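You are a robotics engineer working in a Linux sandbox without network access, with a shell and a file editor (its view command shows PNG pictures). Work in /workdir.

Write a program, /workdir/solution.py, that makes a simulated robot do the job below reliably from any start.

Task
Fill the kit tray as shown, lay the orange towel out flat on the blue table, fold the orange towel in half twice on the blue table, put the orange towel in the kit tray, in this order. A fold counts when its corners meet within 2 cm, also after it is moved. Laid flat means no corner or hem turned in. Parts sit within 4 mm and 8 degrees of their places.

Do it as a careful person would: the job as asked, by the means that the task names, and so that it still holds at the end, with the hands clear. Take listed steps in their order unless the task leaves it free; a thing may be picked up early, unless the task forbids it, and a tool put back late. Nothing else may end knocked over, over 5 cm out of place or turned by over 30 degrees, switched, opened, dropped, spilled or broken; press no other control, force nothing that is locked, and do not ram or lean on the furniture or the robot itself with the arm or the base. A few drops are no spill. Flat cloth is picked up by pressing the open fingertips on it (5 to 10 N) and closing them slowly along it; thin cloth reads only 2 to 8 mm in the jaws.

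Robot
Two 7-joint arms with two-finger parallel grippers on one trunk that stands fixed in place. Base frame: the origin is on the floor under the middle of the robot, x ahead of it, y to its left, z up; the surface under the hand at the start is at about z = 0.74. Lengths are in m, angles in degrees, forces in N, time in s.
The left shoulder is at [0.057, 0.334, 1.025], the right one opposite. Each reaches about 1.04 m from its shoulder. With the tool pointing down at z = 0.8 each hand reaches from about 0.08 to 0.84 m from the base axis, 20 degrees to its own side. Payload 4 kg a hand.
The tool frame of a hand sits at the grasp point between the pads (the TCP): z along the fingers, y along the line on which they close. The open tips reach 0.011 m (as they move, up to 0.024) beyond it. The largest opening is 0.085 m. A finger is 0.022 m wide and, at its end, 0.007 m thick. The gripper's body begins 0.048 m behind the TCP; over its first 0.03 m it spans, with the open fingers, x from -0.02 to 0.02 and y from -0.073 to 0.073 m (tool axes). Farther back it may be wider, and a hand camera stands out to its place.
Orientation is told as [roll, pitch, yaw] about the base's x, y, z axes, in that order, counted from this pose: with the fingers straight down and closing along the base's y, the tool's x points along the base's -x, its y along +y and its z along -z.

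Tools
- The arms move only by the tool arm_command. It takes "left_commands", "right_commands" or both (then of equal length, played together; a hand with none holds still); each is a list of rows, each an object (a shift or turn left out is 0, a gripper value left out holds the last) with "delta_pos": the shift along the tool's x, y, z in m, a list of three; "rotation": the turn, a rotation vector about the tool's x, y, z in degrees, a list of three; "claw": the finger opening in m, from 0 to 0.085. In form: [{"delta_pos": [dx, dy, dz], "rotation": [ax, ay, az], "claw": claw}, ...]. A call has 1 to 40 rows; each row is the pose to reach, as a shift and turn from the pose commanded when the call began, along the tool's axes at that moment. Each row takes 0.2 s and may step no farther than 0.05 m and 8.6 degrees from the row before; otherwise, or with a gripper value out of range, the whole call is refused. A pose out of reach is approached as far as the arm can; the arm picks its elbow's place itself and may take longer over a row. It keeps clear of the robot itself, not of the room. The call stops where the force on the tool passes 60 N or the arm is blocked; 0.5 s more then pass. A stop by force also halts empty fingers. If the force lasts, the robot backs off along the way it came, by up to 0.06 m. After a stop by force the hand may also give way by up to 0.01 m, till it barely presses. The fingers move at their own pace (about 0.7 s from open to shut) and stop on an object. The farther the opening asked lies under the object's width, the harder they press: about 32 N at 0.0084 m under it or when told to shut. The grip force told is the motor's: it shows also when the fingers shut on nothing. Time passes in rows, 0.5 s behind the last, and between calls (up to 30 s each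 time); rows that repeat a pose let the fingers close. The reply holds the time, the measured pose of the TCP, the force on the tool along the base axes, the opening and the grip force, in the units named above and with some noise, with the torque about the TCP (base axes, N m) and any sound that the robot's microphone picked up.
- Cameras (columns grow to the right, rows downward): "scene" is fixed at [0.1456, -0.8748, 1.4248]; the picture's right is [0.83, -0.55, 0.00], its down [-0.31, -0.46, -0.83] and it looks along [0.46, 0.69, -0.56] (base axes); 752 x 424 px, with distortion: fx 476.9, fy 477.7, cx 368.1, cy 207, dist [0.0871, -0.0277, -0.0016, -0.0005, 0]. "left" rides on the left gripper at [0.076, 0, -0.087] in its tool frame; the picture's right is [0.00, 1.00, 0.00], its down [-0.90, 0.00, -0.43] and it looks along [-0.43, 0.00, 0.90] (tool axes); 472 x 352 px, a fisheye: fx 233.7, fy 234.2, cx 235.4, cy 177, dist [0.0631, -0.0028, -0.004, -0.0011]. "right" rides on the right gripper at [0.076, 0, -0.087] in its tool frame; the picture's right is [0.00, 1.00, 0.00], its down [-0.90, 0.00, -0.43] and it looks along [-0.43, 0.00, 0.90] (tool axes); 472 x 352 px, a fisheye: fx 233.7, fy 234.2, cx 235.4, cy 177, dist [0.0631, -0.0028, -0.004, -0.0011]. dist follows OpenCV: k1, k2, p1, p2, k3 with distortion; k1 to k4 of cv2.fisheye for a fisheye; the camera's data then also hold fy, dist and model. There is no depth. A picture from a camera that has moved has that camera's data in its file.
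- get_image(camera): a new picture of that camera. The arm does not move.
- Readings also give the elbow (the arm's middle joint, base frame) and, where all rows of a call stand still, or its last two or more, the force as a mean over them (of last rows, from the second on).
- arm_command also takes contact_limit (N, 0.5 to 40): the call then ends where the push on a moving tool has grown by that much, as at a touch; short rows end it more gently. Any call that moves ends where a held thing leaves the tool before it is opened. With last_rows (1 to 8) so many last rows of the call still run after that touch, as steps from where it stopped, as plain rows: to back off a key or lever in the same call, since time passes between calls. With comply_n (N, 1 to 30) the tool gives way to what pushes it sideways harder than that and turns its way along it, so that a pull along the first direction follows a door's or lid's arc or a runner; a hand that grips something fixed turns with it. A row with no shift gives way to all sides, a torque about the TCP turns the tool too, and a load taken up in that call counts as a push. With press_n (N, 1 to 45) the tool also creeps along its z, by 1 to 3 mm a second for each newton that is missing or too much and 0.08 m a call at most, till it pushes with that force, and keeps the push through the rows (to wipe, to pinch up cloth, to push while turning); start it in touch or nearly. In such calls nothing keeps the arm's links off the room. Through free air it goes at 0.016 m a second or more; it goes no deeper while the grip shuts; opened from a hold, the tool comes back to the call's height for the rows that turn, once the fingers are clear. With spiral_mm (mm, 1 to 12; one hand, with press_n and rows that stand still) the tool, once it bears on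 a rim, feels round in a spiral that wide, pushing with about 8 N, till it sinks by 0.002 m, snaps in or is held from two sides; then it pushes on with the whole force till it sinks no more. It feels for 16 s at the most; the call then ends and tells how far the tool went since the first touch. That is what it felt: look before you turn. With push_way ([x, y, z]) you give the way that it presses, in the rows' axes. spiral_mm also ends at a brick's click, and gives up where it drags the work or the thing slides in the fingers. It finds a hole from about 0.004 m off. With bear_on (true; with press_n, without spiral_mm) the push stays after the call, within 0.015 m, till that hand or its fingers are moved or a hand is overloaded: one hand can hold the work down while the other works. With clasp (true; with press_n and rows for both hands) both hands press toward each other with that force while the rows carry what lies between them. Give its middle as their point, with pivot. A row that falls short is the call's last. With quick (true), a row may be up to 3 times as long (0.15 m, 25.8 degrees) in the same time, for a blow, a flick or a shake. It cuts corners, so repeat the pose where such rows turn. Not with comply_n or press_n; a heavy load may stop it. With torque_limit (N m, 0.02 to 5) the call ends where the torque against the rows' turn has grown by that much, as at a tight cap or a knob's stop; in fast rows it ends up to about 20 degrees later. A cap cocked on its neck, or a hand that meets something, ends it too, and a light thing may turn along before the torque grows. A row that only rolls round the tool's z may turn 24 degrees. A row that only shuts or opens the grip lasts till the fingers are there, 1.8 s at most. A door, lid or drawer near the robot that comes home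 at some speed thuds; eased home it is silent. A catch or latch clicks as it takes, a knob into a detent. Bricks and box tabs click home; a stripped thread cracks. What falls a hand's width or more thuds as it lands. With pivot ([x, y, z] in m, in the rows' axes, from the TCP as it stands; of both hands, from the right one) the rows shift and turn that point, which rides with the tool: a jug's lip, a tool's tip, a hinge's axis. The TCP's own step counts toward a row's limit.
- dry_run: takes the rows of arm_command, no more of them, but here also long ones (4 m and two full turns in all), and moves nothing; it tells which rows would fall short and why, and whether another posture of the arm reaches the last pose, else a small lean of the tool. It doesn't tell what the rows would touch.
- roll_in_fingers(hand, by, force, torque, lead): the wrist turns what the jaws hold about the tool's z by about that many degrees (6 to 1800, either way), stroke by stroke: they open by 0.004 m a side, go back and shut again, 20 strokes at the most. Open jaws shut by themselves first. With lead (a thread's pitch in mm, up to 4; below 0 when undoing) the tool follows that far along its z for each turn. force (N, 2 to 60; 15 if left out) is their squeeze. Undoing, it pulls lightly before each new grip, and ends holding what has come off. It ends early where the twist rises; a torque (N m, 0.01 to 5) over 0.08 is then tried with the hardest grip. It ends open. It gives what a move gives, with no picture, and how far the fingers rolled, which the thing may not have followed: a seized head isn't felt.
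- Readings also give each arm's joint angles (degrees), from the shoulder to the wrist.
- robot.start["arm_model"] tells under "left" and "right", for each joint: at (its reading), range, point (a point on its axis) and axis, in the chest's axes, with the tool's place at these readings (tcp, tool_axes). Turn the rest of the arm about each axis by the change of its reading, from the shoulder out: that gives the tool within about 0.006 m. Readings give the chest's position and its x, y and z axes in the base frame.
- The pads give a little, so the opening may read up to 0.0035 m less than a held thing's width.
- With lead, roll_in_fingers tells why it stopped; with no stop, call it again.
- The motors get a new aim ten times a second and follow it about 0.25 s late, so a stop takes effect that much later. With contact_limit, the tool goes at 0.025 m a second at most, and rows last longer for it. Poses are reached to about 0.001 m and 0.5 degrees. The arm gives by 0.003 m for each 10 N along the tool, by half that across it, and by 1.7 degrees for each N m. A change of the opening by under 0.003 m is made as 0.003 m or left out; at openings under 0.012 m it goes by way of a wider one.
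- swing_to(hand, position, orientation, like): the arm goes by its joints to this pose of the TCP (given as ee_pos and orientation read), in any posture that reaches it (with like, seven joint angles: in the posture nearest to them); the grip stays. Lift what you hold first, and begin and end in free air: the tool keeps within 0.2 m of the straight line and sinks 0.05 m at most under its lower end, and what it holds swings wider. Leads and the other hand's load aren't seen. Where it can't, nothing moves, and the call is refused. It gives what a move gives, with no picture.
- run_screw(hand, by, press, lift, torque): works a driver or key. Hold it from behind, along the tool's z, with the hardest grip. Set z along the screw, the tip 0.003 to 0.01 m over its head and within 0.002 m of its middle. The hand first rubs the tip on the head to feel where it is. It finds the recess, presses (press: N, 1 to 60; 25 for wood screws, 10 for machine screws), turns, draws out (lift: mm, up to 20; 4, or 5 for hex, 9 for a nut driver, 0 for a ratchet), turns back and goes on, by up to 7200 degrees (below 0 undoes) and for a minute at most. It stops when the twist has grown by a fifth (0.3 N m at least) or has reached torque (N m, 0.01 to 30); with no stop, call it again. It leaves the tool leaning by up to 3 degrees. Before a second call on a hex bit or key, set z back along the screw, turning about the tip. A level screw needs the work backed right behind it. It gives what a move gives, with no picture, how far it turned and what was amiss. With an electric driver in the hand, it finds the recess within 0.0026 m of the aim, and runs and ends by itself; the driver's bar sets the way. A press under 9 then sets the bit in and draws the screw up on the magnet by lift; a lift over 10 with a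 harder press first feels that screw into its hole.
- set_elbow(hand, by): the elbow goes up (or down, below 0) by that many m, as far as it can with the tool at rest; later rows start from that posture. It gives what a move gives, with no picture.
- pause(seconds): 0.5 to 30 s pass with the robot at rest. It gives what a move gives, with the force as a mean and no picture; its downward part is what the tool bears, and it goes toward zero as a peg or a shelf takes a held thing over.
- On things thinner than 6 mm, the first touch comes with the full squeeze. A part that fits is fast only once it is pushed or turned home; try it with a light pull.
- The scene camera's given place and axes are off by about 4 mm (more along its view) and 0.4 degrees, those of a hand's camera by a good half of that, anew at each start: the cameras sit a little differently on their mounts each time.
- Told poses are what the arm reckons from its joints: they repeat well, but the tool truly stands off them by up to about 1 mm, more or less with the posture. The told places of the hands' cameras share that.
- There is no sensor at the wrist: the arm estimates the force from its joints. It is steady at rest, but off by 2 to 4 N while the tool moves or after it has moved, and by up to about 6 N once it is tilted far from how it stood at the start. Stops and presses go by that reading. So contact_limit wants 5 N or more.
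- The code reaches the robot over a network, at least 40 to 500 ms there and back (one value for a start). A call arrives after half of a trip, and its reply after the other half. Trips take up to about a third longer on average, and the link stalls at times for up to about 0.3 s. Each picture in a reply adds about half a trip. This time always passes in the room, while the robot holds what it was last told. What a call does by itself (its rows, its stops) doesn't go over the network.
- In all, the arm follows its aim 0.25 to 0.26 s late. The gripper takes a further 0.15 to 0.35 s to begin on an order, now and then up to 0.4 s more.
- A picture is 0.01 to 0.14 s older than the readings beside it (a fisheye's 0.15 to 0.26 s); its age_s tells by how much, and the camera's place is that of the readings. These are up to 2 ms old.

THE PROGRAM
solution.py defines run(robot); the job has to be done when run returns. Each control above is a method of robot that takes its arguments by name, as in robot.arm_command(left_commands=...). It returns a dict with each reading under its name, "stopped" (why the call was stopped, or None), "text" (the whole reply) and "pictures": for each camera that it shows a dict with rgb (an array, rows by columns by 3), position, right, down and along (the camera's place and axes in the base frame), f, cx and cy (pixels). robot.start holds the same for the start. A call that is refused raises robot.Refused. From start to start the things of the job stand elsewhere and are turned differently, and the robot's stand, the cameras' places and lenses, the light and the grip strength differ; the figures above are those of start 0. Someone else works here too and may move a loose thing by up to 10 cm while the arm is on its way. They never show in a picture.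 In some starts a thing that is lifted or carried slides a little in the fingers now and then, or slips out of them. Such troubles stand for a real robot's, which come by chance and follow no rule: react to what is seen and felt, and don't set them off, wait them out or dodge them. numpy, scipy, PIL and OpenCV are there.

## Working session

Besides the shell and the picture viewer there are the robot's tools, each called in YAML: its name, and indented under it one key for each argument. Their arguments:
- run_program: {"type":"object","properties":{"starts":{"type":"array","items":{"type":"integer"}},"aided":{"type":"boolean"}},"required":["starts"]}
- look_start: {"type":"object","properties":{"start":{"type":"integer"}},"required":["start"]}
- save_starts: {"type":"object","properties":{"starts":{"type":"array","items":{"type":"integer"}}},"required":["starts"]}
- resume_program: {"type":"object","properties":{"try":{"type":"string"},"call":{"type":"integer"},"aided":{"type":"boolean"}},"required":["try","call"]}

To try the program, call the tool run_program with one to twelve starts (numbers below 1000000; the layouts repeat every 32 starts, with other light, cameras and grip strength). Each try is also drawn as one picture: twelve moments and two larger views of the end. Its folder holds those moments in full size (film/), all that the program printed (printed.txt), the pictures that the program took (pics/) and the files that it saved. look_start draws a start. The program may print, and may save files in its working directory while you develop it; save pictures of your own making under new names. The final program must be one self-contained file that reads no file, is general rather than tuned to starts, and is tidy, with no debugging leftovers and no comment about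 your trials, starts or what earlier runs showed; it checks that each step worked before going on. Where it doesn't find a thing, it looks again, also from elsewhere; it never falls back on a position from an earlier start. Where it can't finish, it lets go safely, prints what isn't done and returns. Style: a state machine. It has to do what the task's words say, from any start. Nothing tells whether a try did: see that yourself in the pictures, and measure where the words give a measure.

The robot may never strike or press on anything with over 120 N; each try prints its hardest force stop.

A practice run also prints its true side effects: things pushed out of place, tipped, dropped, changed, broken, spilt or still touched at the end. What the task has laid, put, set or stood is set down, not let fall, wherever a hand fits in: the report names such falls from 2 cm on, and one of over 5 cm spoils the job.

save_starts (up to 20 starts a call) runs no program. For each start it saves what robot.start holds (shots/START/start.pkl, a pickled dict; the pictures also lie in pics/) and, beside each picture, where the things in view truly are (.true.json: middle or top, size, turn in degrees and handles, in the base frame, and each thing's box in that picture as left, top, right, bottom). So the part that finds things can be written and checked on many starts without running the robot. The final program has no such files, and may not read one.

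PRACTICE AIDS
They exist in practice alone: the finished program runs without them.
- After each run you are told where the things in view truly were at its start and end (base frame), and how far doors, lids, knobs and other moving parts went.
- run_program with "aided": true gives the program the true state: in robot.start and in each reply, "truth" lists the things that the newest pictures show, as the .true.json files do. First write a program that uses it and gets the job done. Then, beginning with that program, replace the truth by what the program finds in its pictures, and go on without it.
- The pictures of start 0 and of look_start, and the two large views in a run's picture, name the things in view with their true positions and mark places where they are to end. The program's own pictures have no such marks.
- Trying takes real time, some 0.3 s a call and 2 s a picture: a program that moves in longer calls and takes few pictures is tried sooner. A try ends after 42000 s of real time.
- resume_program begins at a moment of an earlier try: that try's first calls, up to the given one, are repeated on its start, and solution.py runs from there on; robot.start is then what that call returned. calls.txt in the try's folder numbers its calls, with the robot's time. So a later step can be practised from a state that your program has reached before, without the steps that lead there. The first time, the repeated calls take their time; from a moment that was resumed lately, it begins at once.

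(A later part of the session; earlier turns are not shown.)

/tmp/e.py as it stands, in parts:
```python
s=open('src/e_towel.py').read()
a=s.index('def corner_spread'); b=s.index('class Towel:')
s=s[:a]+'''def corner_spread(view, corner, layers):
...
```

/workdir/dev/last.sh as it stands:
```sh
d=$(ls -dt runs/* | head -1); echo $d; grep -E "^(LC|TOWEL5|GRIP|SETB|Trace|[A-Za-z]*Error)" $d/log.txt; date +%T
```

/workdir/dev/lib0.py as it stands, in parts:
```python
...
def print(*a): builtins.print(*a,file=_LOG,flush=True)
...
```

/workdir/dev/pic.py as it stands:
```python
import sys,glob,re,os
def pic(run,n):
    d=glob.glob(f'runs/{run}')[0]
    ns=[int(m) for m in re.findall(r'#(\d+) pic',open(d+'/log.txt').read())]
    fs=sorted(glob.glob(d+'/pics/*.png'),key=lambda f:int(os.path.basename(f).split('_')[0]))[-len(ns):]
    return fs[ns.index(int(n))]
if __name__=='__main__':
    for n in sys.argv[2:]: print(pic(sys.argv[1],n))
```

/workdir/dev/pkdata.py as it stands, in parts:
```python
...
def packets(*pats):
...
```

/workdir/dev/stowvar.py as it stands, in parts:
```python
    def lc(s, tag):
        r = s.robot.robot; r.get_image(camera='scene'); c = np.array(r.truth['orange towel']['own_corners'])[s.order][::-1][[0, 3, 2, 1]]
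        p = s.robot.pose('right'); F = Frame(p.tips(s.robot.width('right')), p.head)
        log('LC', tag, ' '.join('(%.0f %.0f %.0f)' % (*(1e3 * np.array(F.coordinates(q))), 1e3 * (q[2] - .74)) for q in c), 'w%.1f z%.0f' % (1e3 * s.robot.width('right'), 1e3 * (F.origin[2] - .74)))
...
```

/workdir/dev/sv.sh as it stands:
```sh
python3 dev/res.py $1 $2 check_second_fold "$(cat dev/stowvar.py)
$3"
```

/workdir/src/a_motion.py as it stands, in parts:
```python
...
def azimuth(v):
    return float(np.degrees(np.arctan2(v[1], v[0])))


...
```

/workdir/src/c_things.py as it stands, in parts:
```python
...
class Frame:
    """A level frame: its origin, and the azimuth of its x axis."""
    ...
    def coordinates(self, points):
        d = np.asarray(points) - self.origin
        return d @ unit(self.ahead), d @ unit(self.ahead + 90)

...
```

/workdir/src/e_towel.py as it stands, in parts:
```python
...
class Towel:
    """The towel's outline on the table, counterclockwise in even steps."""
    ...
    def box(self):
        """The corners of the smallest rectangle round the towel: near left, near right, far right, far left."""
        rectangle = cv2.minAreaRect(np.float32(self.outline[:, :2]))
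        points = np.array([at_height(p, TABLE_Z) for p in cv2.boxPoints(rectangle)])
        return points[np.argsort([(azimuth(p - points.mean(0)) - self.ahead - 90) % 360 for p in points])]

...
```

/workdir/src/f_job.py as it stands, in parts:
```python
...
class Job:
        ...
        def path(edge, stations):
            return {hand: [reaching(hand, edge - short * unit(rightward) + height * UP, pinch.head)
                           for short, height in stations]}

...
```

resume_program:
  try: "077_start179"
  call: 407
  aided: true

```text
start 179: the program ran to its end; ended at 1119 s after 27 calls; force stops 0; side effects: none; picture: runs/082_start179/film.png
truly, at the start (base frame, m): gloss bottle middle [0.495, 0.375, 0.798], turned 127.0 degrees; rain repellent bottle middle [0.503, 0.475, 0.783], turned 171.0 degrees; scent vial middle [0.714, 0.417, 0.773], turned -12.0 degrees; wax pot middle [0.62, 0.416, 0.764], turned -41.0 degrees; applicator block middle [0.485, 0.053, 0.766], turned -54.0 degrees; orange towel middle [0.625, 0.18, 0.76], its own corners [[0.665, 0.256, 0.743], [0.72, 0.123, 0.746], [0.622, 0.044, 0.743], [0.524, 0.33, 0.743]], 36% lying open; blue table top [0.744, -0.01, 0.74], turned -90.0 degrees; kit tray top [0.545, -0.345, 0.744], turned -90.0 degrees
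truly, at the end (base frame, m): gloss bottle middle [0.702, -0.247, 0.806], turned 81.0 degrees; rain repellent bottle middle [0.702, -0.293, 0.791], turned 169.0 degrees; scent vial middle [0.702, -0.336, 0.781], turned -173.0 degrees; wax pot middle [0.702, -0.386, 0.772], turned -95.0 degrees; applicator block middle [0.702, -0.442, 0.774], turned 90.0 degrees; orange towel middle [0.546, -0.338, 0.758], its own corners [[0.629, -0.415, 0.754], [0.634, -0.417, 0.747], [0.612, -0.401, 0.747], [0.64, -0.402, 0.768]], 26% lying open; blue table top [0.744, -0.01, 0.74], turned -90.0 degrees; kit tray top [0.545, -0.344, 0.744], turned -90.0 degrees; kit tray middle [0.58, -0.343, 0.756], turned -90.0 degrees; folded t-shirt middle [0.615, 0.978, 0.769], turned -89.0 degrees; folded t-shirt middle [0.611, 0.968, 0.749], turned -91.0 degrees
```

```bash
cd /workdir && sh dev/last.sh
```

```text
runs/082_start179
GRIP [0.0092]
LC pinched (6 -5 65) (-4 -7 36) (-1 -5 16) (-5 -8 6) w9.2 z9
LC open (4 15 84) (-10 -2 72) (-2 -15 53) (-14 -38 7) w34.9 z45
LC open (-7 -26 62) (-18 -48 15) (-19 -53 7) (-14 -27 7) w59.6 z49
LC open (-3 -41 28) (-19 -37 14) (-19 -43 7) (-14 -16 7) w82.5 z56
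TOWEL5 area 0.27 size 188 186 (-13 -11) (-8 -14) (-27 5) MAX 28 z [28 14  7  7]
LC top 0.779
08:17:20
```

```bash
cd /workdir && sed -i "s/r.get_image(camera='scene'); c = /s.robot.view('right'); c = /" dev/stowvar.py && sh dev/sv.sh 077_start179 407 "STOWING_PATH = STOWING_PATH + ((-0.003, 0.012, 0.065),)
def RELEASE(s, robot, hand, head):
    s.lc('held')
    for a, b in ((.012, .02), (.02, .028), (.028, .04), (.04, .06), (.06, .082)):
        robot.work_one_finger({hand: head + 90}, a, b); s.lc('open')
"
```

```text
(no output)
```

resume_program:
  try: "077_start179"
  call: 407
  aided: true

```text
start 179: the program ran to its end; ended at 1124 s after 32 calls; force stops 0; side effects: none; picture: runs/083_start179/film.png
truly, at the start (base frame, m): gloss bottle middle [0.495, 0.375, 0.798], turned 127.0 degrees; rain repellent bottle middle [0.503, 0.475, 0.783], turned 171.0 degrees; scent vial middle [0.714, 0.417, 0.773], turned -12.0 degrees; wax pot middle [0.62, 0.416, 0.764], turned -41.0 degrees; applicator block middle [0.485, 0.053, 0.766], turned -54.0 degrees; orange towel middle [0.625, 0.18, 0.76], its own corners [[0.665, 0.256, 0.743], [0.72, 0.123, 0.746], [0.622, 0.044, 0.743], [0.524, 0.33, 0.743]], 36% lying open; blue table top [0.744, -0.01, 0.74], turned -90.0 degrees; kit tray top [0.545, -0.345, 0.744], turned -90.0 degrees
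truly, at the end (base frame, m): gloss bottle middle [0.702, -0.247, 0.806], turned 81.0 degrees; rain repellent bottle middle [0.702, -0.293, 0.791], turned 169.0 degrees; scent vial middle [0.702, -0.336, 0.781], turned -173.0 degrees; wax pot middle [0.702, -0.386, 0.772], turned -95.0 degrees; applicator block middle [0.702, -0.442, 0.774], turned 90.0 degrees; orange towel middle [0.548, -0.334, 0.757], its own corners [[0.628, -0.421, 0.754], [0.631, -0.424, 0.747], [0.613, -0.396, 0.747], [0.633, -0.406, 0.769]], 27% lying open; blue table top [0.744, -0.01, 0.74], turned -90.0 degrees; kit tray top [0.545, -0.344, 0.744], turned -90.0 degrees; kit tray middle [0.58, -0.343, 0.756], turned -90.0 degrees; folded t-shirt middle [0.615, 0.978, 0.769], turned -89.0 degrees; folded t-shirt middle [0.611, 0.968, 0.749], turned -91.0 degrees
```

```bash
cd /workdir && sh dev/last.sh; cat > dev/hc.py <<'EOF'
import sys,glob,cv2,numpy as np,os
d=sorted(glob.glob('runs/*'),key=os.path.getmtime)[-1] if len(sys.argv)<2 else sys.argv[1]
fs=sorted(glob.glob(d+'/pics/*_right.png'))[2:-2]
T=[]
for f in fs:
    im=cv2.imread(f)[90:330,106:366]; lab=cv2.cvtColor(im,cv2.COLOR_BGR2LAB); lab[...,0]=cv2.createCLAHE(4,(3,3)).apply(lab[...,0])
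    T.append(cv2.resize(cv2.cvtColor(lab,cv2.COLOR_LAB2BGR),None,fx=1.6,fy=1.6,interpolation=cv2.INTER_CUBIC))
while len(T)%4: T.append(0*T[0])
cv2.imwrite('view/a.png',np.vstack([np.hstack(T[i:i+4]) for i in range(0,len(T),4)]))
EOF
rm -f view/a.png; python3 dev/hc.py
```

```text
runs/083_start179
GRIP [0.0092]
LC pinched (6 -5 65) (-4 -7 36) (-2 -4 16) (-5 -8 6) w9.2 z9
LC held (7 2 115) (-4 -3 87) (-2 -4 66) (-7 -9 56) w8.8 z59
LC open (8 8 115) (-4 -7 87) (-2 -8 67) (-10 -45 8) w19.6 z59
LC open (-13 -2 68) (-26 -66 14) (-27 -70 7) (-10 -42 7) w27.6 z60
LC open (-13 -12 68) (-25 -60 14) (-27 -64 7) (-10 -35 7) w40.0 z60
LC open (-11 -48 29) (-26 -50 14) (-28 -54 7) (-11 -25 7) w60.8 z65
LC open (-10 -36 29) (-26 -39 14) (-27 -43 7) (-10 -14 7) w82.5 z71
TOWEL5 area 0.27 size 197 181 (-6 -15) (-3 -18) (-19 11) MAX 33 z [29 14  7  7]
LC top 0.778
08:22:14
```

View /workdir/view/a.png

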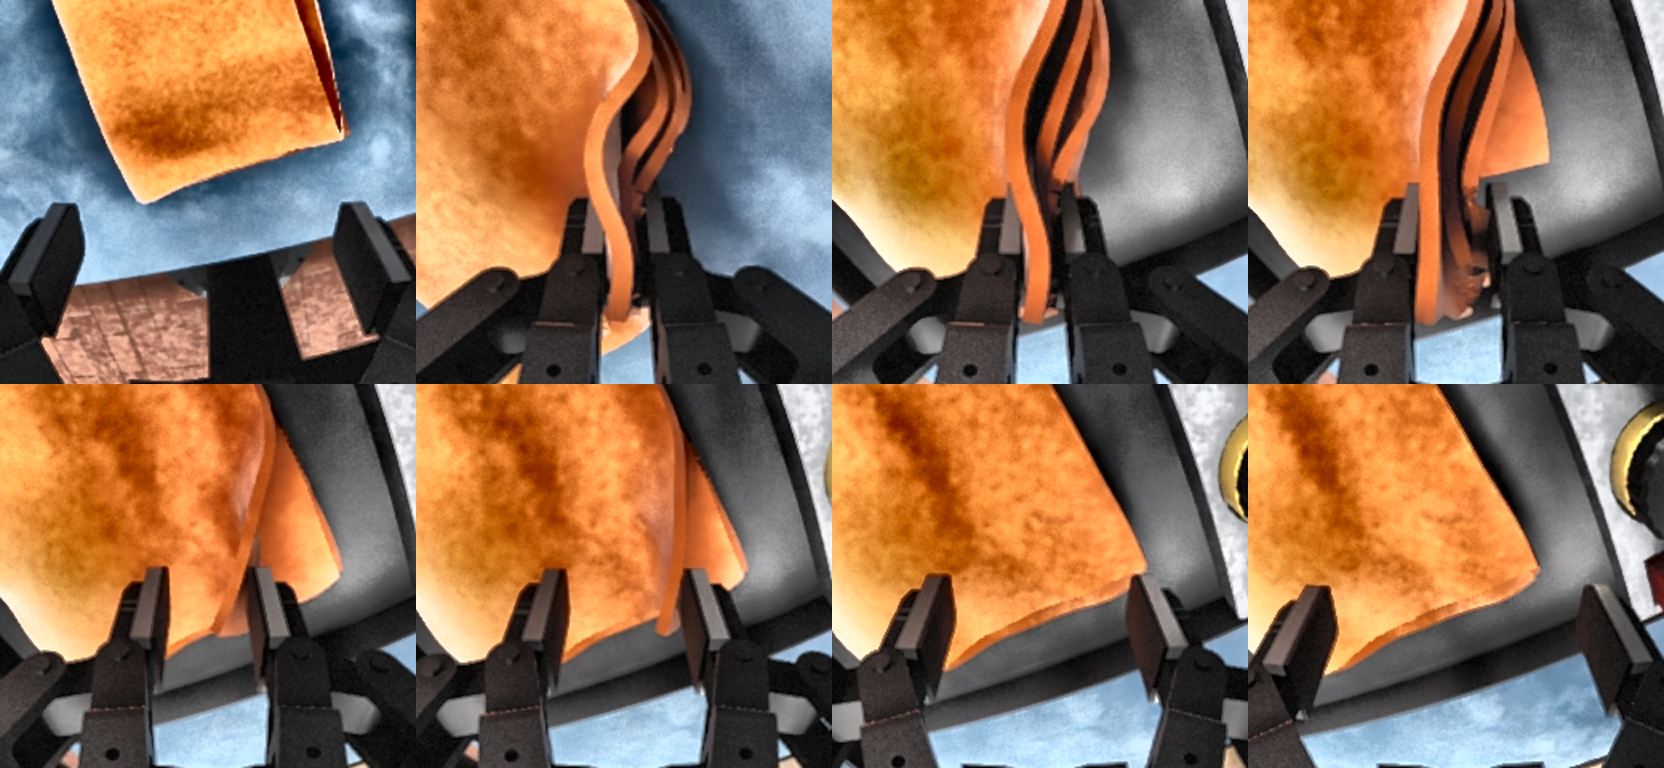

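```bash
cd /workdir; sh dev/sv.sh 077_start179 407 "STOWING_PATH = STOWING_PATH + ((-0.003, 0.012, 0.05),)
OPENING, GAP, PRESS = .085, .001, 22
def RELEASE(s, robot, hand, head): robot.work_one_finger({hand: head + 90}, 0.012, .082)
"
```

```text
(no output)
```

resume_program:
  try: "077_start179"
  call: 407
  aided: true

```text
start 179: the program ran to its end; ended at 1114 s after 22 calls; force stops 0; side effects: none; picture: runs/084_start179/film.png
truly, at the start (base frame, m): gloss bottle middle [0.495, 0.375, 0.798], turned 127.0 degrees; rain repellent bottle middle [0.503, 0.475, 0.783], turned 171.0 degrees; scent vial middle [0.714, 0.417, 0.773], turned -12.0 degrees; wax pot middle [0.62, 0.416, 0.764], turned -41.0 degrees; applicator block middle [0.485, 0.053, 0.766], turned -54.0 degrees; orange towel middle [0.625, 0.18, 0.76], its own corners [[0.665, 0.256, 0.743], [0.72, 0.123, 0.746], [0.622, 0.044, 0.743], [0.524, 0.33, 0.743]], 36% lying open; blue table top [0.744, -0.01, 0.74], turned -90.0 degrees; kit tray top [0.545, -0.345, 0.744], turned -90.0 degrees
truly, at the end (base frame, m): gloss bottle middle [0.702, -0.247, 0.806], turned 81.0 degrees; rain repellent bottle middle [0.702, -0.293, 0.791], turned 169.0 degrees; scent vial middle [0.702, -0.336, 0.781], turned -173.0 degrees; wax pot middle [0.702, -0.386, 0.772], turned -95.0 degrees; applicator block middle [0.702, -0.442, 0.774], turned 90.0 degrees; orange towel middle [0.538, -0.332, 0.755], its own corners [[0.625, -0.407, 0.755], [0.629, -0.405, 0.749], [0.625, -0.396, 0.747], [0.628, -0.391, 0.772]], 26% lying open; blue table top [0.744, -0.01, 0.74], turned -90.0 degrees; kit tray top [0.545, -0.344, 0.744], turned -90.0 degrees; kit tray middle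 [0.58, -0.343, 0.756], turned -90.0 degrees; folded t-shirt middle [0.615, 0.978, 0.769], turned -89.0 degrees; folded t-shirt middle [0.611, 0.968, 0.749], turned -91.0 degrees
```

```bash
cd /workdir && sh dev/last.sh; sh dev/sv.sh 077_start176 349 "STOWING_PATH = STOWING_PATH + ((-0.003, 0.012, 0.05),)
OPENING, GAP, PRESS = .085, .001, 22
def RELEASE(s, robot, hand, head): robot.work_one_finger({hand: head + 90}, 0.012, .082)
"
```

```text
runs/084_start179
GRIP [0.0276]
LC pinched (2 3 65) (-2 -13 25) (-2 -12 8) (-6 -10 4) w27.6 z3
TOWEL5 area 0.27 size 190 184 (-5 -15) (-1 -14) (-4 -5) MAX 16 z [32 15  9  7]
LC top 0.773
08:26:07
```

resume_program:
  try: "077_start176"
  call: 349
  aided: true

```text
start 176: the program ran to its end; ended at 878 s after 22 calls; force stops 0; side effects: none; picture: runs/085_start176/film.png
truly, at the start (base frame, m): gloss bottle middle [0.517, 0.497, 0.798], turned -119.0 degrees; rain repellent bottle middle [0.601, 0.395, 0.783], turned -161.0 degrees; scent vial middle [0.721, 0.452, 0.773], turned -92.0 degrees; wax pot middle [0.7, 0.385, 0.764], turned -12.0 degrees; applicator block middle [0.495, 0.307, 0.766], turned 150.0 degrees; orange towel middle [0.719, 0.194, 0.76], its own corners [[0.757, 0.282, 0.744], [0.819, 0.148, 0.746], [0.757, 0.075, 0.743], [0.593, 0.315, 0.743]], 35% lying open; blue table top [0.794, -0.01, 0.74], turned -90.0 degrees; kit tray top [0.595, -0.345, 0.744], turned -90.0 degrees
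truly, at the end (base frame, m): gloss bottle middle [0.762, -0.349, 0.806], turned -176.0 degrees; rain repellent bottle middle [0.765, -0.397, 0.791], turned -123.0 degrees; scent vial middle [0.766, -0.438, 0.781], turned 96.0 degrees; wax pot middle [0.768, -0.489, 0.772], turned -137.0 degrees; applicator block middle [0.769, -0.545, 0.774], turned 92.0 degrees; orange towel middle [0.603, -0.438, 0.755], its own corners [[0.69, -0.504, 0.764], [0.687, -0.492, 0.747], [0.691, -0.515, 0.747], [0.692, -0.518, 0.752]], 26% lying open; blue table top [0.794, -0.01, 0.74], turned -90.0 degrees; kit tray top [0.609, -0.452, 0.744], turned -88.0 degrees; kit tray middle [0.644, -0.45, 0.756], turned -88.0 degrees; leaflet middle [0.993, -0.308, 0.873], turned -101.0 degrees; folded t-shirt middle [0.665, 0.978, 0.769], turned -89.0 degrees; folded t-shirt middle [0.661, 0.968, 0.749], turned -91.0 degrees
```

```bash
cd /workdir && sh dev/last.sh
```

```text
runs/085_start176
GRIP [0.0328]
LC pinched (11 5 66) (1 -14 13) (1 -13 8) (3 -12 3) w32.8 z3
TOWEL5 area 0.27 size 195 179 (1 -14) (-0 -11) (-2 12) MAX 26 z [24 12  7  7]
LC top 0.775
08:29:13
```

```bash
cd /workdir; cat dev/pkdata.py; cat dev/spr.py; cat dev/off.py
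```

```text
exec(open('dev/off.py').read())
log=lambda *a:None
def packets(*pats):
    for d in sorted(g for a in pats for g in glob.glob('runs/'+a)):
        run=d[5:]; ns=[None,None]; cyc=-1
        for l in open(d+'/log.txt'):
            if (m:=re.match(r'\s+#(\d+) pic [lr]',l)): ns=[ns[1],int(m[1])]
            elif l.startswith('SETBACK V'): cyc+=1
            elif l.startswith('TABLE'): tb=[float(x) for x in l.split()[1:]]
            elif (m:=re.match(r'TOWEL([45])',l)):
                (v0,_),(v1,T)=shot(run,ns[0]),shot(run,ns[1]); t=T['orange towel']; c=np.array(t['own_corners']); k=c[:,2].argmax()
                table=Table(np.array([*tb[:2],0]),tb[2],0,0); y=table.coordinates(t['centre'])[1]; table=replace(table,right_end=y-.22,left_end=y+.2)
                if abs(wrap(azimuth(c.mean(0)-t['centre'])+45-tb[2]))>30: continue
                yield dict(name='%s.%d T%s'%(run[1:3]+'_'+run[9:],cyc,m[1]),layers=int(m[1]),views=[v0,v1],table=table,c=c,top=c[k],line=l.strip(),max=1e3*max(flat_distance(a,b) for a in c for b in c),run=run,ns=ns)
exec(open('dev/off.py').read())
log=lambda *a:None
def closeups(*pats):
    for pat in pats:
        for run,n,l in tagged(pat,'^SPREAD'):
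            w=l.split(); v,T=shot(run,n); f=Frame(np.array([float(w[4]),float(w[5]),0]),float(w[6])); L=int(w[2])
            c=np.array([[*f.coordinates(q),q[2]-.74] for q in np.array(T['orange towel']['own_corners'])]); c=c[np.hypot(c[:,0],c[:,1])<.1]; c=c[np.argsort(-c[:,2])]
            yield dict(name='%s T%d%s'%(run[9:],L,'RL'[int(w[3])-2]*(L==2)),v=v,f=f,L=L,c=c,max=1e3*max(flat_distance(a,b) for a in c for b in c),vis=1e3*np.linalg.norm(c[0,:2]-c[:,:2].min(0)))
import sys,glob,json,re,pickle,os
sys.path.insert(0,'dev')
for _f in sorted(glob.glob('src/[a-y]_*.py')): exec(compile(open(_f).read(),_f,'exec'))
import cam; from data import frames
np.set_printoptions(precision=4,suppress=True,linewidth=200)
def state(f,k):
    h=f[:-4].split('_')[-1]; last=None
    for l in open(os.path.dirname(f)+'/../log.txt'):
        m=re.match(r'\s+#(\d+) [\d.]+ (\w) (\[.*?\]) (\[.*?\]) F .*? w ([-\d.]+)',l)
        if m and int(m[1])<k and m[2]==h[0]: last=m
    y,r,t=Rotation.from_euler('xyz',eval(last[4]),degrees=True).as_euler('ZXY',degrees=True)
    return Pose(np.array(eval(last[3])),wrap(y-180),t,-r),float(last[5])
def view(f,k): return View(cam.load(f),*state(f,k))
PAL=np.uint8([[0,0,0],[255,0,255],[230,190,150],[70,70,70],[255,255,255],[200,0,130],[255,0,0],[0,170,0],[0,255,255],[0,0,255],[0,140,255]])
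def bgr(v): return np.clip(v.rgb[:,:,::-1]*255,0,255).astype(np.uint8).copy()
def tile(ims,cols,out='view/a.png'):
    H=max(i.shape[0] for i in ims);W=max(i.shape[1] for i in ims)
    ims=[np.pad(i,((0,H-i.shape[0]),(0,W-i.shape[1]),(0,0))) for i in ims]
    while len(ims)%cols: ims.append(ims[0]*0)
    cv2.imwrite(out,np.vstack([np.hstack(ims[i:i+cols]) for i in range(0,len(ims),cols)]))
from pic import pic
PAL=np.uint8([[0,0,0],[255,0,255],[230,190,150],[50,50,50],[130,130,130],[255,255,255],[255,160,160],[200,0,130],[255,0,0],[0,170,0],[0,255,255],[0,0,255],[0,140,255]])
@lru_cache
def _shots(run): return pickle.load(open(glob.glob(f'runs/{run}')[0]+'/views.pkl','rb'))
def shot(run,n):
    s=_shots(run)[n]
    return View(cam.load(pic(run,n)),Pose(*s['pose']),s['width']).remounted(s['mount']),s['truth']
def tagged(pattern,tag):
    for d in sorted(glob.glob(f'runs/{pattern}')):
        n=None
        for l in open(d+'/log.txt'):
            if (m:=re.match(r'\s+#(\d+) pic [lr]',l)): n=int(m[1])
            elif re.search(tag,l): yield os.path.basename(d),n,l.strip()
def true_part(k,T):
    t=T[k.name]; return Part(k,np.array(t['centre']),np.eye(3)).moved(0,0,0,t['yaw'])
def draw_part(im,v,part,z=1,col=(0,255,0)):
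    for s in (part.kind.body,part.kind.cap):
        cv2.polylines(im,[cv2.convexHull(np.int32(((v.project(part.place(s))+.5)*z-.5)*16))],True,col,1,cv2.LINE_AA,4)
```

```bash
cd /workdir && cat > /tmp/b.py <<'EOF'
exec(open('dev/pkdata.py').read())
R=[]
for p in packets('055_*','062_*','072_*','073_*','077_*','078_*','079_*','08[0-5]_*'):
    m=re.findall(r'\((-?\d+) (-?\d+)\)',p['line']); o=np.array(m,float)
    if np.abs(o).max()>45: continue
    tw=Towel(p['table'],p['table'].ahead,p['views'],p['layers'])
    F=Frame(p['top'],azimuth(tw.box[0]-tw.box[1])-90)
    x,y=np.array(F.coordinates(tw.outline))*1e3
    sp=y[(y>100)&(x<x[y>140].max()-8)&(x>x[y>140].max()-35)].mean()
    cr=x[(x<-100)&(y>y[x<-140].min()+8)&(y<y[x<-140].min()+30)].mean()
    R.append((p['name'],p['layers'],o,sp,cr,p['max']))
pickle.dump(R,open('/tmp/R.pkl','wb'))
for L in (4,5):
    A=np.array([[o[2,1]-2*sp,o[2,0]+o[1,0]-2*cr,o[2,1],o[2,0],o[0,0]-2*cr] for n,l,o,sp,cr,m in R if l==L]); print(L,len(A),A.mean(0),A.std(0))
for n,l,o,sp,cr,m in R:
    if l==5 and n[:2]>='73': print(n,o.ravel().astype(int),'%.0f %.0f | Ky %.0f Kx %.0f max %.0f'%(sp,cr,o[2,1]-2*sp,o[2,0]+o[1,0]-2*cr,m))
EOF
python3 /tmp/b.py
```

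```text
Traceback (most recent call last):
  File "/tmp/b.py", line 9, in <module>
    sp=y[(y>100)&(x<x[y>140].max()-8)&(x>x[y>140].max()-35)].mean()
                    ~~~~~~~~~~~~^^
ValueError: zero-size array to reduction operation maximum which has no identity
```

```bash
cd /workdir && sed -i 's/^    sp=y/    if y.max()<141 or x.min()>-141: continue\n    sp=y/' /tmp/b.py; python3 /tmp/b.py 2>&1 | grep -v Warn
```

```text
4 97 [-332.6374  339.5377  -11.5155    2.3402  338.2078] [5.168  5.9507 4.5569 4.7165 4.1711]
5 93 [-326.7277  331.427     0.7957   -3.043   335.8356] [ 7.4169 13.2883  7.5228  7.5888  8.1756]
73_159.0 T5 [ 8 -9  5 -9  3  7] 163 -159 | Ky -319 Kx 327 max 17
73_160.0 T5 [  1 -10  10  -3   5 -10] 159 -165 | Ky -329 Kx 346 max 11
73_161.0 T5 [ 2 -8  3 -6  1  7] 167 -163 | Ky -327 Kx 330 max 15
73_163.0 T5 [ -3 -14  -3 -14  -2  -8] 158 -174 | Ky -325 Kx 342 max 14
73_164.0 T5 [ -1 -15  -2  -9  -6   4] 169 -162 | Ky -334 Kx 317 max 19
73_165.0 T5 [  1 -15  -3 -16  -7 -13] 155 -168 | Ky -324 Kx 327 max 16
73_166.0 T5 [  2 -14  -1 -13  -2  -5] 160 -170 | Ky -325 Kx 337 max 15
73_167.0 T5 [ -3 -10  -3  -7  -4   2] 167 -173 | Ky -332 Kx 338 max 12
73_168.0 T5 [ 7 -6  2 -7 -2  5] 168 -166 | Ky -332 Kx 332 max 14
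73_169.0 T5 [ 0 -9 -3 -9 -3  4] 168 -171 | Ky -332 Kx 336 max 13
73_834.0 T5 [ -2 -14 -13 -17 -16   0] 170 -168 | Ky -340 Kx 306 max 22
73_866.0 T5 [ 7 -4  4 -7  2  4] 172 -157 | Ky -340 Kx 319 max 11
77_170.0 T5 [  1 -12   0  -8  -9   2] 164 -154 | Ky -325 Kx 298 max 17
77_171.0 T5 [  0 -12   0 -13  -1  -4] 163 -169 | Ky -331 Kx 338 max 13
77_172.0 T5 [  1 -12   2 -11  -4   0] 164 -168 | Ky -329 Kx 334 max 13
77_173.0 T5 [  5   4  -9 -12  -2  -2] 158 -167 | Ky -319 Kx 323 max 21
77_173.0 T5 [ -2 -10  -6 -14  -5  -9] 155 -172 | Ky -318 Kx 334 max 15
77_174.0 T5 [  0 -14   0 -13  -1  -5] 157 -168 | Ky -319 Kx 336 max 14
77_175.0 T5 [ -2 -15  -3 -12  -2  -5] 159 -176 | Ky -322 Kx 348 max 15
77_176.0 T5 [ -1 -12  -2  -7 -17   8] 170 -161 | Ky -333 Kx 303 max 25
77_177.0 T5 [-2 -9 -5 -9 -8 -2] 163 -162 | Ky -329 Kx 311 max 10
77_178.0 T5 [  4  -8   0 -10  -2   3] 164 -167 | Ky -325 Kx 331 max 13
77_179.0 T5 [ -3 -11  -3 -10 -30  -4] 164 -168 | Ky -333 Kx 303 max 31
77_180.0 T5 [ -1 -11   0  -9  -3   7] 166 -170 | Ky -325 Kx 336 max 18
77_181.0 T5 [-3 -8 -1 -4 -5  4] 167 -171 | Ky -330 Kx 336 max 12
78_176.-1 T5 [ -1 -15   0 -14 -12  14] 171 -160 | Ky -329 Kx 309 max 31
79_176.-1 T5 [  1 -15   1 -15  -3   3] 167 -166 | Ky -331 Kx 330 max 17
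80_176.-1 T5 [  3 -13   3 -12   2   8] 167 -170 | Ky -326 Kx 345 max 21
81_176.-1 T5 [  0 -14   1 -13   5   6] 166 -172 | Ky -326 Kx 349 max 21
82_179.-1 T5 [-13 -11  -8 -14 -27   5] 170 -173 | Ky -334 Kx 312 max 28
83_179.-1 T5 [ -6 -15  -3 -18 -19  11] 177 -169 | Ky -342 Kx 317 max 33
84_179.-1 T5 [ -5 -15  -1 -14  -4  -5] 166 -177 | Ky -336 Kx 349 max 16
85_176.-1 T5 [  1 -14   0 -11  -2  12] 174 -171 | Ky -336 Kx 339 max 26
```

```bash
cd /workdir; cat > dev/sc.py <<'EOF'
import sys,glob,cv2,numpy as np,os
d=sorted(glob.glob('runs/*'),key=os.path.getmtime)[-1] if len(sys.argv)<3 else sys.argv[2]
cam=sys.argv[1]
T=[]
for f in sorted(glob.glob(d+'/pics/*_%s.png'%cam)):
    im=cv2.imread(f); b,g,r=cv2.split(im.astype(float)); m=((r-b)/(r+b+25)>.42)&(r>1.35*g)
    n,lab,st,ce=cv2.connectedComponentsWithStats(cv2.morphologyEx(np.uint8(m),cv2.MORPH_OPEN,np.ones((5,5)))); k=1+st[1:,4].argmax(); x,y=ce[k]
    w,h=(140,100) if cam=='scene' else (280,200)
    c=cv2.getRectSubPix(im,(w,h),(x,y)); T.append(cv2.resize(c,(490,350),interpolation=cv2.INTER_CUBIC))
T=T[int(os.environ.get('A',0)):][:9]
while len(T)%3: T.append(0*T[0])
cv2.imwrite('view/a.png',np.vstack([np.hstack(T[i:i+3]) for i in range(0,len(T),3)]))
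EOF
rm -f view/a.png; A=1 python3 dev/sc.py scene runs/078_start176; grep -n "class Tray" -A32 src/c_things.py
```

```text
55:class Tray(Frame):
56-    """The origin is the middle of the row of pockets."""
57-    FLOOR_Z, SEAT_Z, INSERT_Z, RIM_Z = 0.744, 0.748, 0.770, 0.772
58-    HALF_WIDTH, NEAR_END, FAR_END, WALL = 0.126, -0.282, 0.038, 0.005
59-    INSERT_HALF_DEPTH = 0.034
60-
61-    def pocket(self, kind):
62-        return self.point(0, kind.pocket_y, self.SEAT_Z)
63-
64-    @property
65-    def bed_middle(self):
66-        """The bed is the dark compartment that takes the towel."""
67-        return self.point((self.NEAR_END - self.INSERT_HALF_DEPTH) / 2, 0)
68-
69-    def bed_corners(self):
70-        return self.point([self.NEAR_END, -self.INSERT_HALF_DEPTH] * 2,
71-                          [self.HALF_WIDTH] * 2 + [-self.HALF_WIDTH] * 2, self.RIM_Z)
72-
73-    def bed_holds(self, points):
74-        x, y = self.coordinates(points)
75-        return np.max([self.NEAR_END - x, x + self.INSERT_HALF_DEPTH, abs(y) - self.HALF_WIDTH]) < self.WALL
76-
77-    def surface_z(self, points):
78-        """The height of the tray, or of the table beside it, under these points."""
79-        x, y = self.coordinates(points)
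80-        inside = np.minimum(np.minimum(x - self.NEAR_END, self.FAR_END - x), self.HALF_WIDTH - abs(y))
81-        return np.select([inside < 0, inside < self.WALL, x > -self.INSERT_HALF_DEPTH],
82-                         [TABLE_Z, self.RIM_Z, self.INSERT_Z], self.FLOOR_Z)
83-
84-
85-@lru_cache
86-def insert_edges():
87-    """Points on the edges of the light insert, and the directions toward their light side."""Traceback (most recent call last):
  File "/workdir/dev/sc.py", line 7, in <module>
    n,lab,st,ce=cv2.connectedComponentsWithStats(cv2.morphologyEx(np.uint8(m),cv2.MORPH_OPEN,np.ones((5,5)))); k=1+st[1:,4].argmax(); x,y=ce[k]
                                                                                                                   ~~~~~~~~~~~~~~~^^
ValueError: attempt to get argmax of an empty sequence
```

View /workdir/view/a.png

```text
The path /workdir/view/a.png does not exist. Please provide a valid path.
```

```bash
cd /workdir && sed -i 's/>.42)&(r>1.35\*g)/>.3)\&(r>1.2*g)\&(r>120)/' dev/sc.py; rm -f view/a.png; A=1 python3 dev/sc.py scene runs/078_start176
```

```text
(no output)
```

View /workdir/view/a.png

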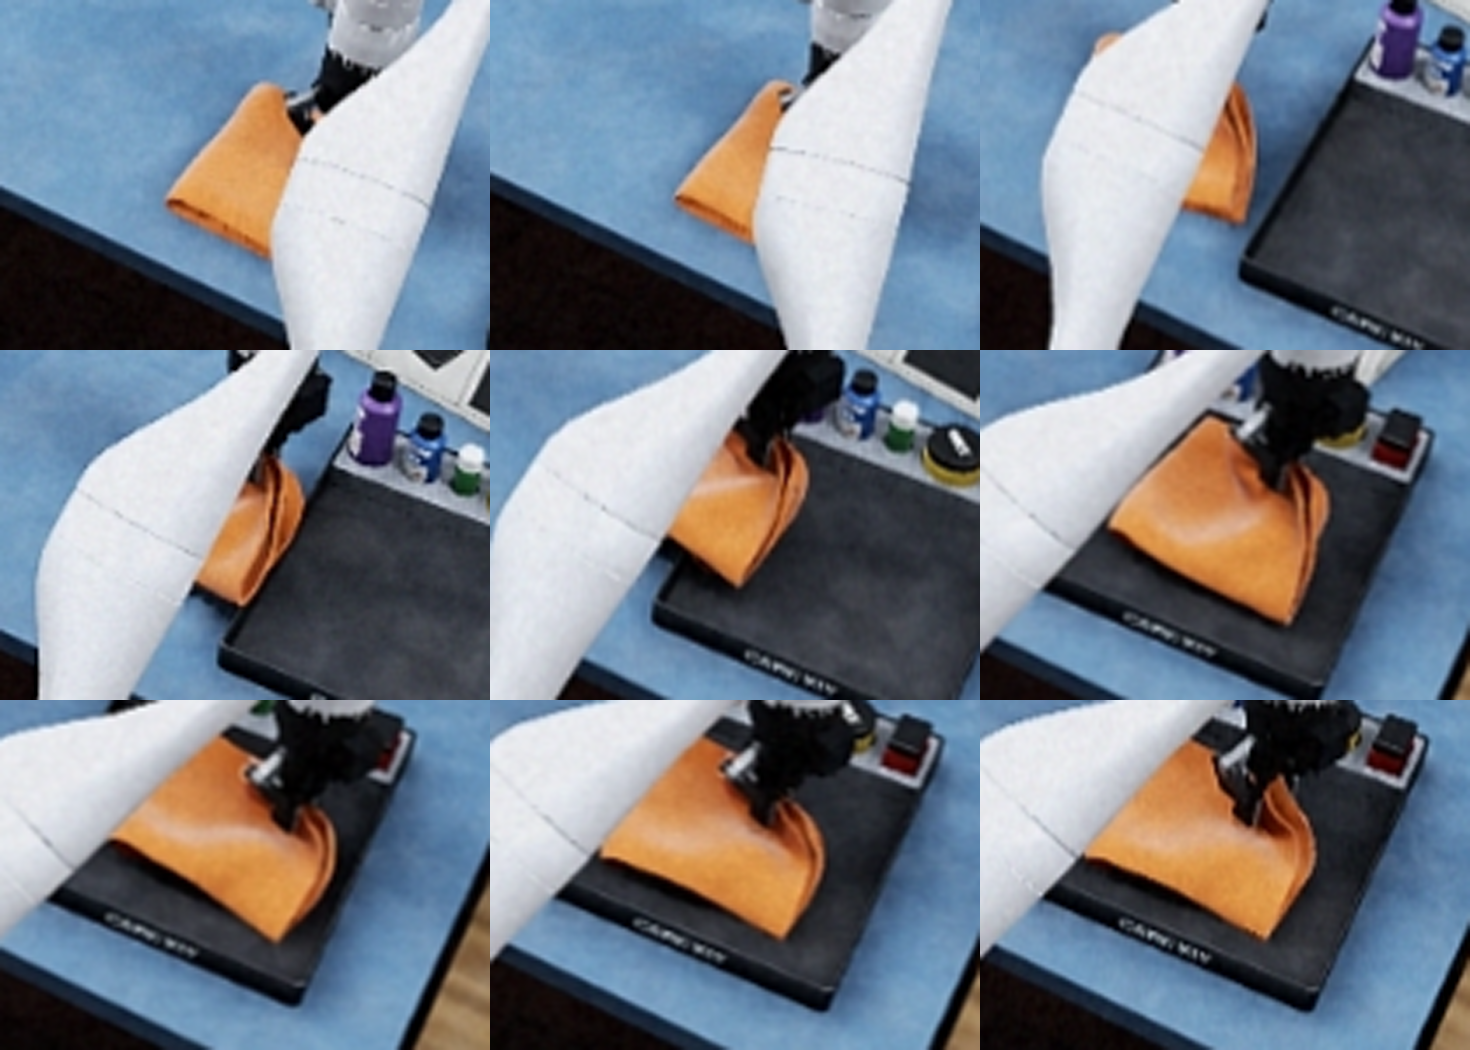

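```bash
cd /workdir; grep -n -B5 -A3 "GRIP \[0.0708" runs/077_start173/log.txt | cut -c1-330; for s in 170 174; do grep -E "^(STATE (nudge|pick_part|set_part|insert)|SETBACK|PLAN|PART wax p (close|again))" runs/077_start$s/log.txt | awk '/wax p/{f=1} f' | cut -c1-150 | head -24; done
```

```text
592-TRAY share 0.57 [-0.3 -0.2] 0.5
593-   #371 872.3 r [0.7449, -0.1114, 0.7882] [-7.9, 12.1, -134.2] F [-0.7, 0.0, 0.1] w 0.0824 0.1 q [6, 69, -19, 41, 5, 66, 32]  
594-   #372 874.0 r [0.742, -0.1112, 0.7623] [-8.1, 11.9, -134.2] F [-0.1, 0.1, 1.3] w 0.0824 0.5 q [6, 70, -19, 42, 5, 63, 32] {'contact_limit': 12} 
595-   #373 875.5 r [0.7438, -0.1105, 0.7597] [-8.1, 11.7, -134.1] F [-3.3, -2.6, 9.7] w 0.084 4.4 q [6, 71, -19, 41, 5, 64, 33] {'press_n': 12} 
596-   #374 877.4 r [0.7465, -0.1103, 0.7652] [-8.0, 11.8, -134.3] F [0.1, -0.4, 2.8] w 0.0708 1.2 q [7, 71, -19, 40, 5, 64, 32] {'press_n': 12} ['stopped in row 3 (right hand): the held thing left the tool; the commanded pose is now the measured one']
597:GRIP [0.0708]
598-   #375 884.0 r [0.7032, -0.3849, 0.7915] [0.2, -0.1, -116.6] F [0.4, -1.3, -0.9] w 0.0704 0.0 q [-11, 61, -15, 56, 14, 65, 61]  
599-SETBACK the towel has slipped out
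600-STATE recover
PART wax p close [146.   42.1   0. ] lean 180/0 
STATE nudge_part
SETBACK no hand gets at the wax pot
PART wax p close [146.1  43.2   0. ] lean 180/0 
STATE nudge_part
SETBACK no hand gets at the wax pot
PART wax p close [147.4  44.1   0. ] lean 180/0 
STATE nudge_part
SETBACK no hand gets at the wax pot
PART wax p close [145.9  41.3   0. ] lean 180/0 
STATE nudge_part
SETBACK no hand gets at the wax pot
PART wax p close [ 1.  -1.4  0. ] lean 0/0 
PLAN right <0.437 0.160 0.788 h45 t0 r0> <0.702 -0.439 0.796 h-60 t0 r0> 0.2186949516137262 True
STATE pick_part
PART wax p again q0.53 [ 0.2 -0.9  0. ] lean 0/0 
STATE insert_part
PART wax p close SEATED [0.2 0.4 0. ] lean 0/0 
PLAN left <0.597 0.359 0.793 h24 t0 r0> <0.448 -0.002 0.793 h-71 t0 r0> 1.6281833811825333 False
STATE pick_part
STATE set_part_down
PLAN right <0.448 -0.002 0.793 h20 t0 r0> <0.702 -0.495 0.801 h-90 t0 r0> 0.5121324771820094 True
STATE pick_part
STATE insert_part
PART wax p close [ 137.7 -530.3    0. ] lean 0/0 
STATE nudge_part
SETBACK no hand gets at the wax pot
PART wax p close [-3.5  1.   0. ] lean 0/0 
PLAN left <0.670 0.283 0.788 h0 t0 r0> <0.473 -0.073 0.788 h-44 t0 r0> 1.1791950989030653 False
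STATE pick_part
PART wax p again q0.55 [1.6 0.1 0. ] lean 0/0 
STATE set_part_down
PART wax p close [ 0.1 -0.3  0. ] lean 0/0 
PLAN right <0.472 -0.072 0.788 h30 t0 r0> <0.702 -0.490 0.796 h-60 t0 r0> 0.17755360132622566 True
STATE pick_part
PART wax p again q0.62 [0.4 0.1 0. ] lean 0/0 
STATE insert_part
PART wax p close SEATED [ 1.2 -0.4  0. ] lean 0/0 
PLAN right <0.602 0.213 0.792 h13 t20 r0> <0.702 -0.543 0.800 h-90 t20 r0> 1.166323706505119 True
STATE pick_part
STATE insert_part
```

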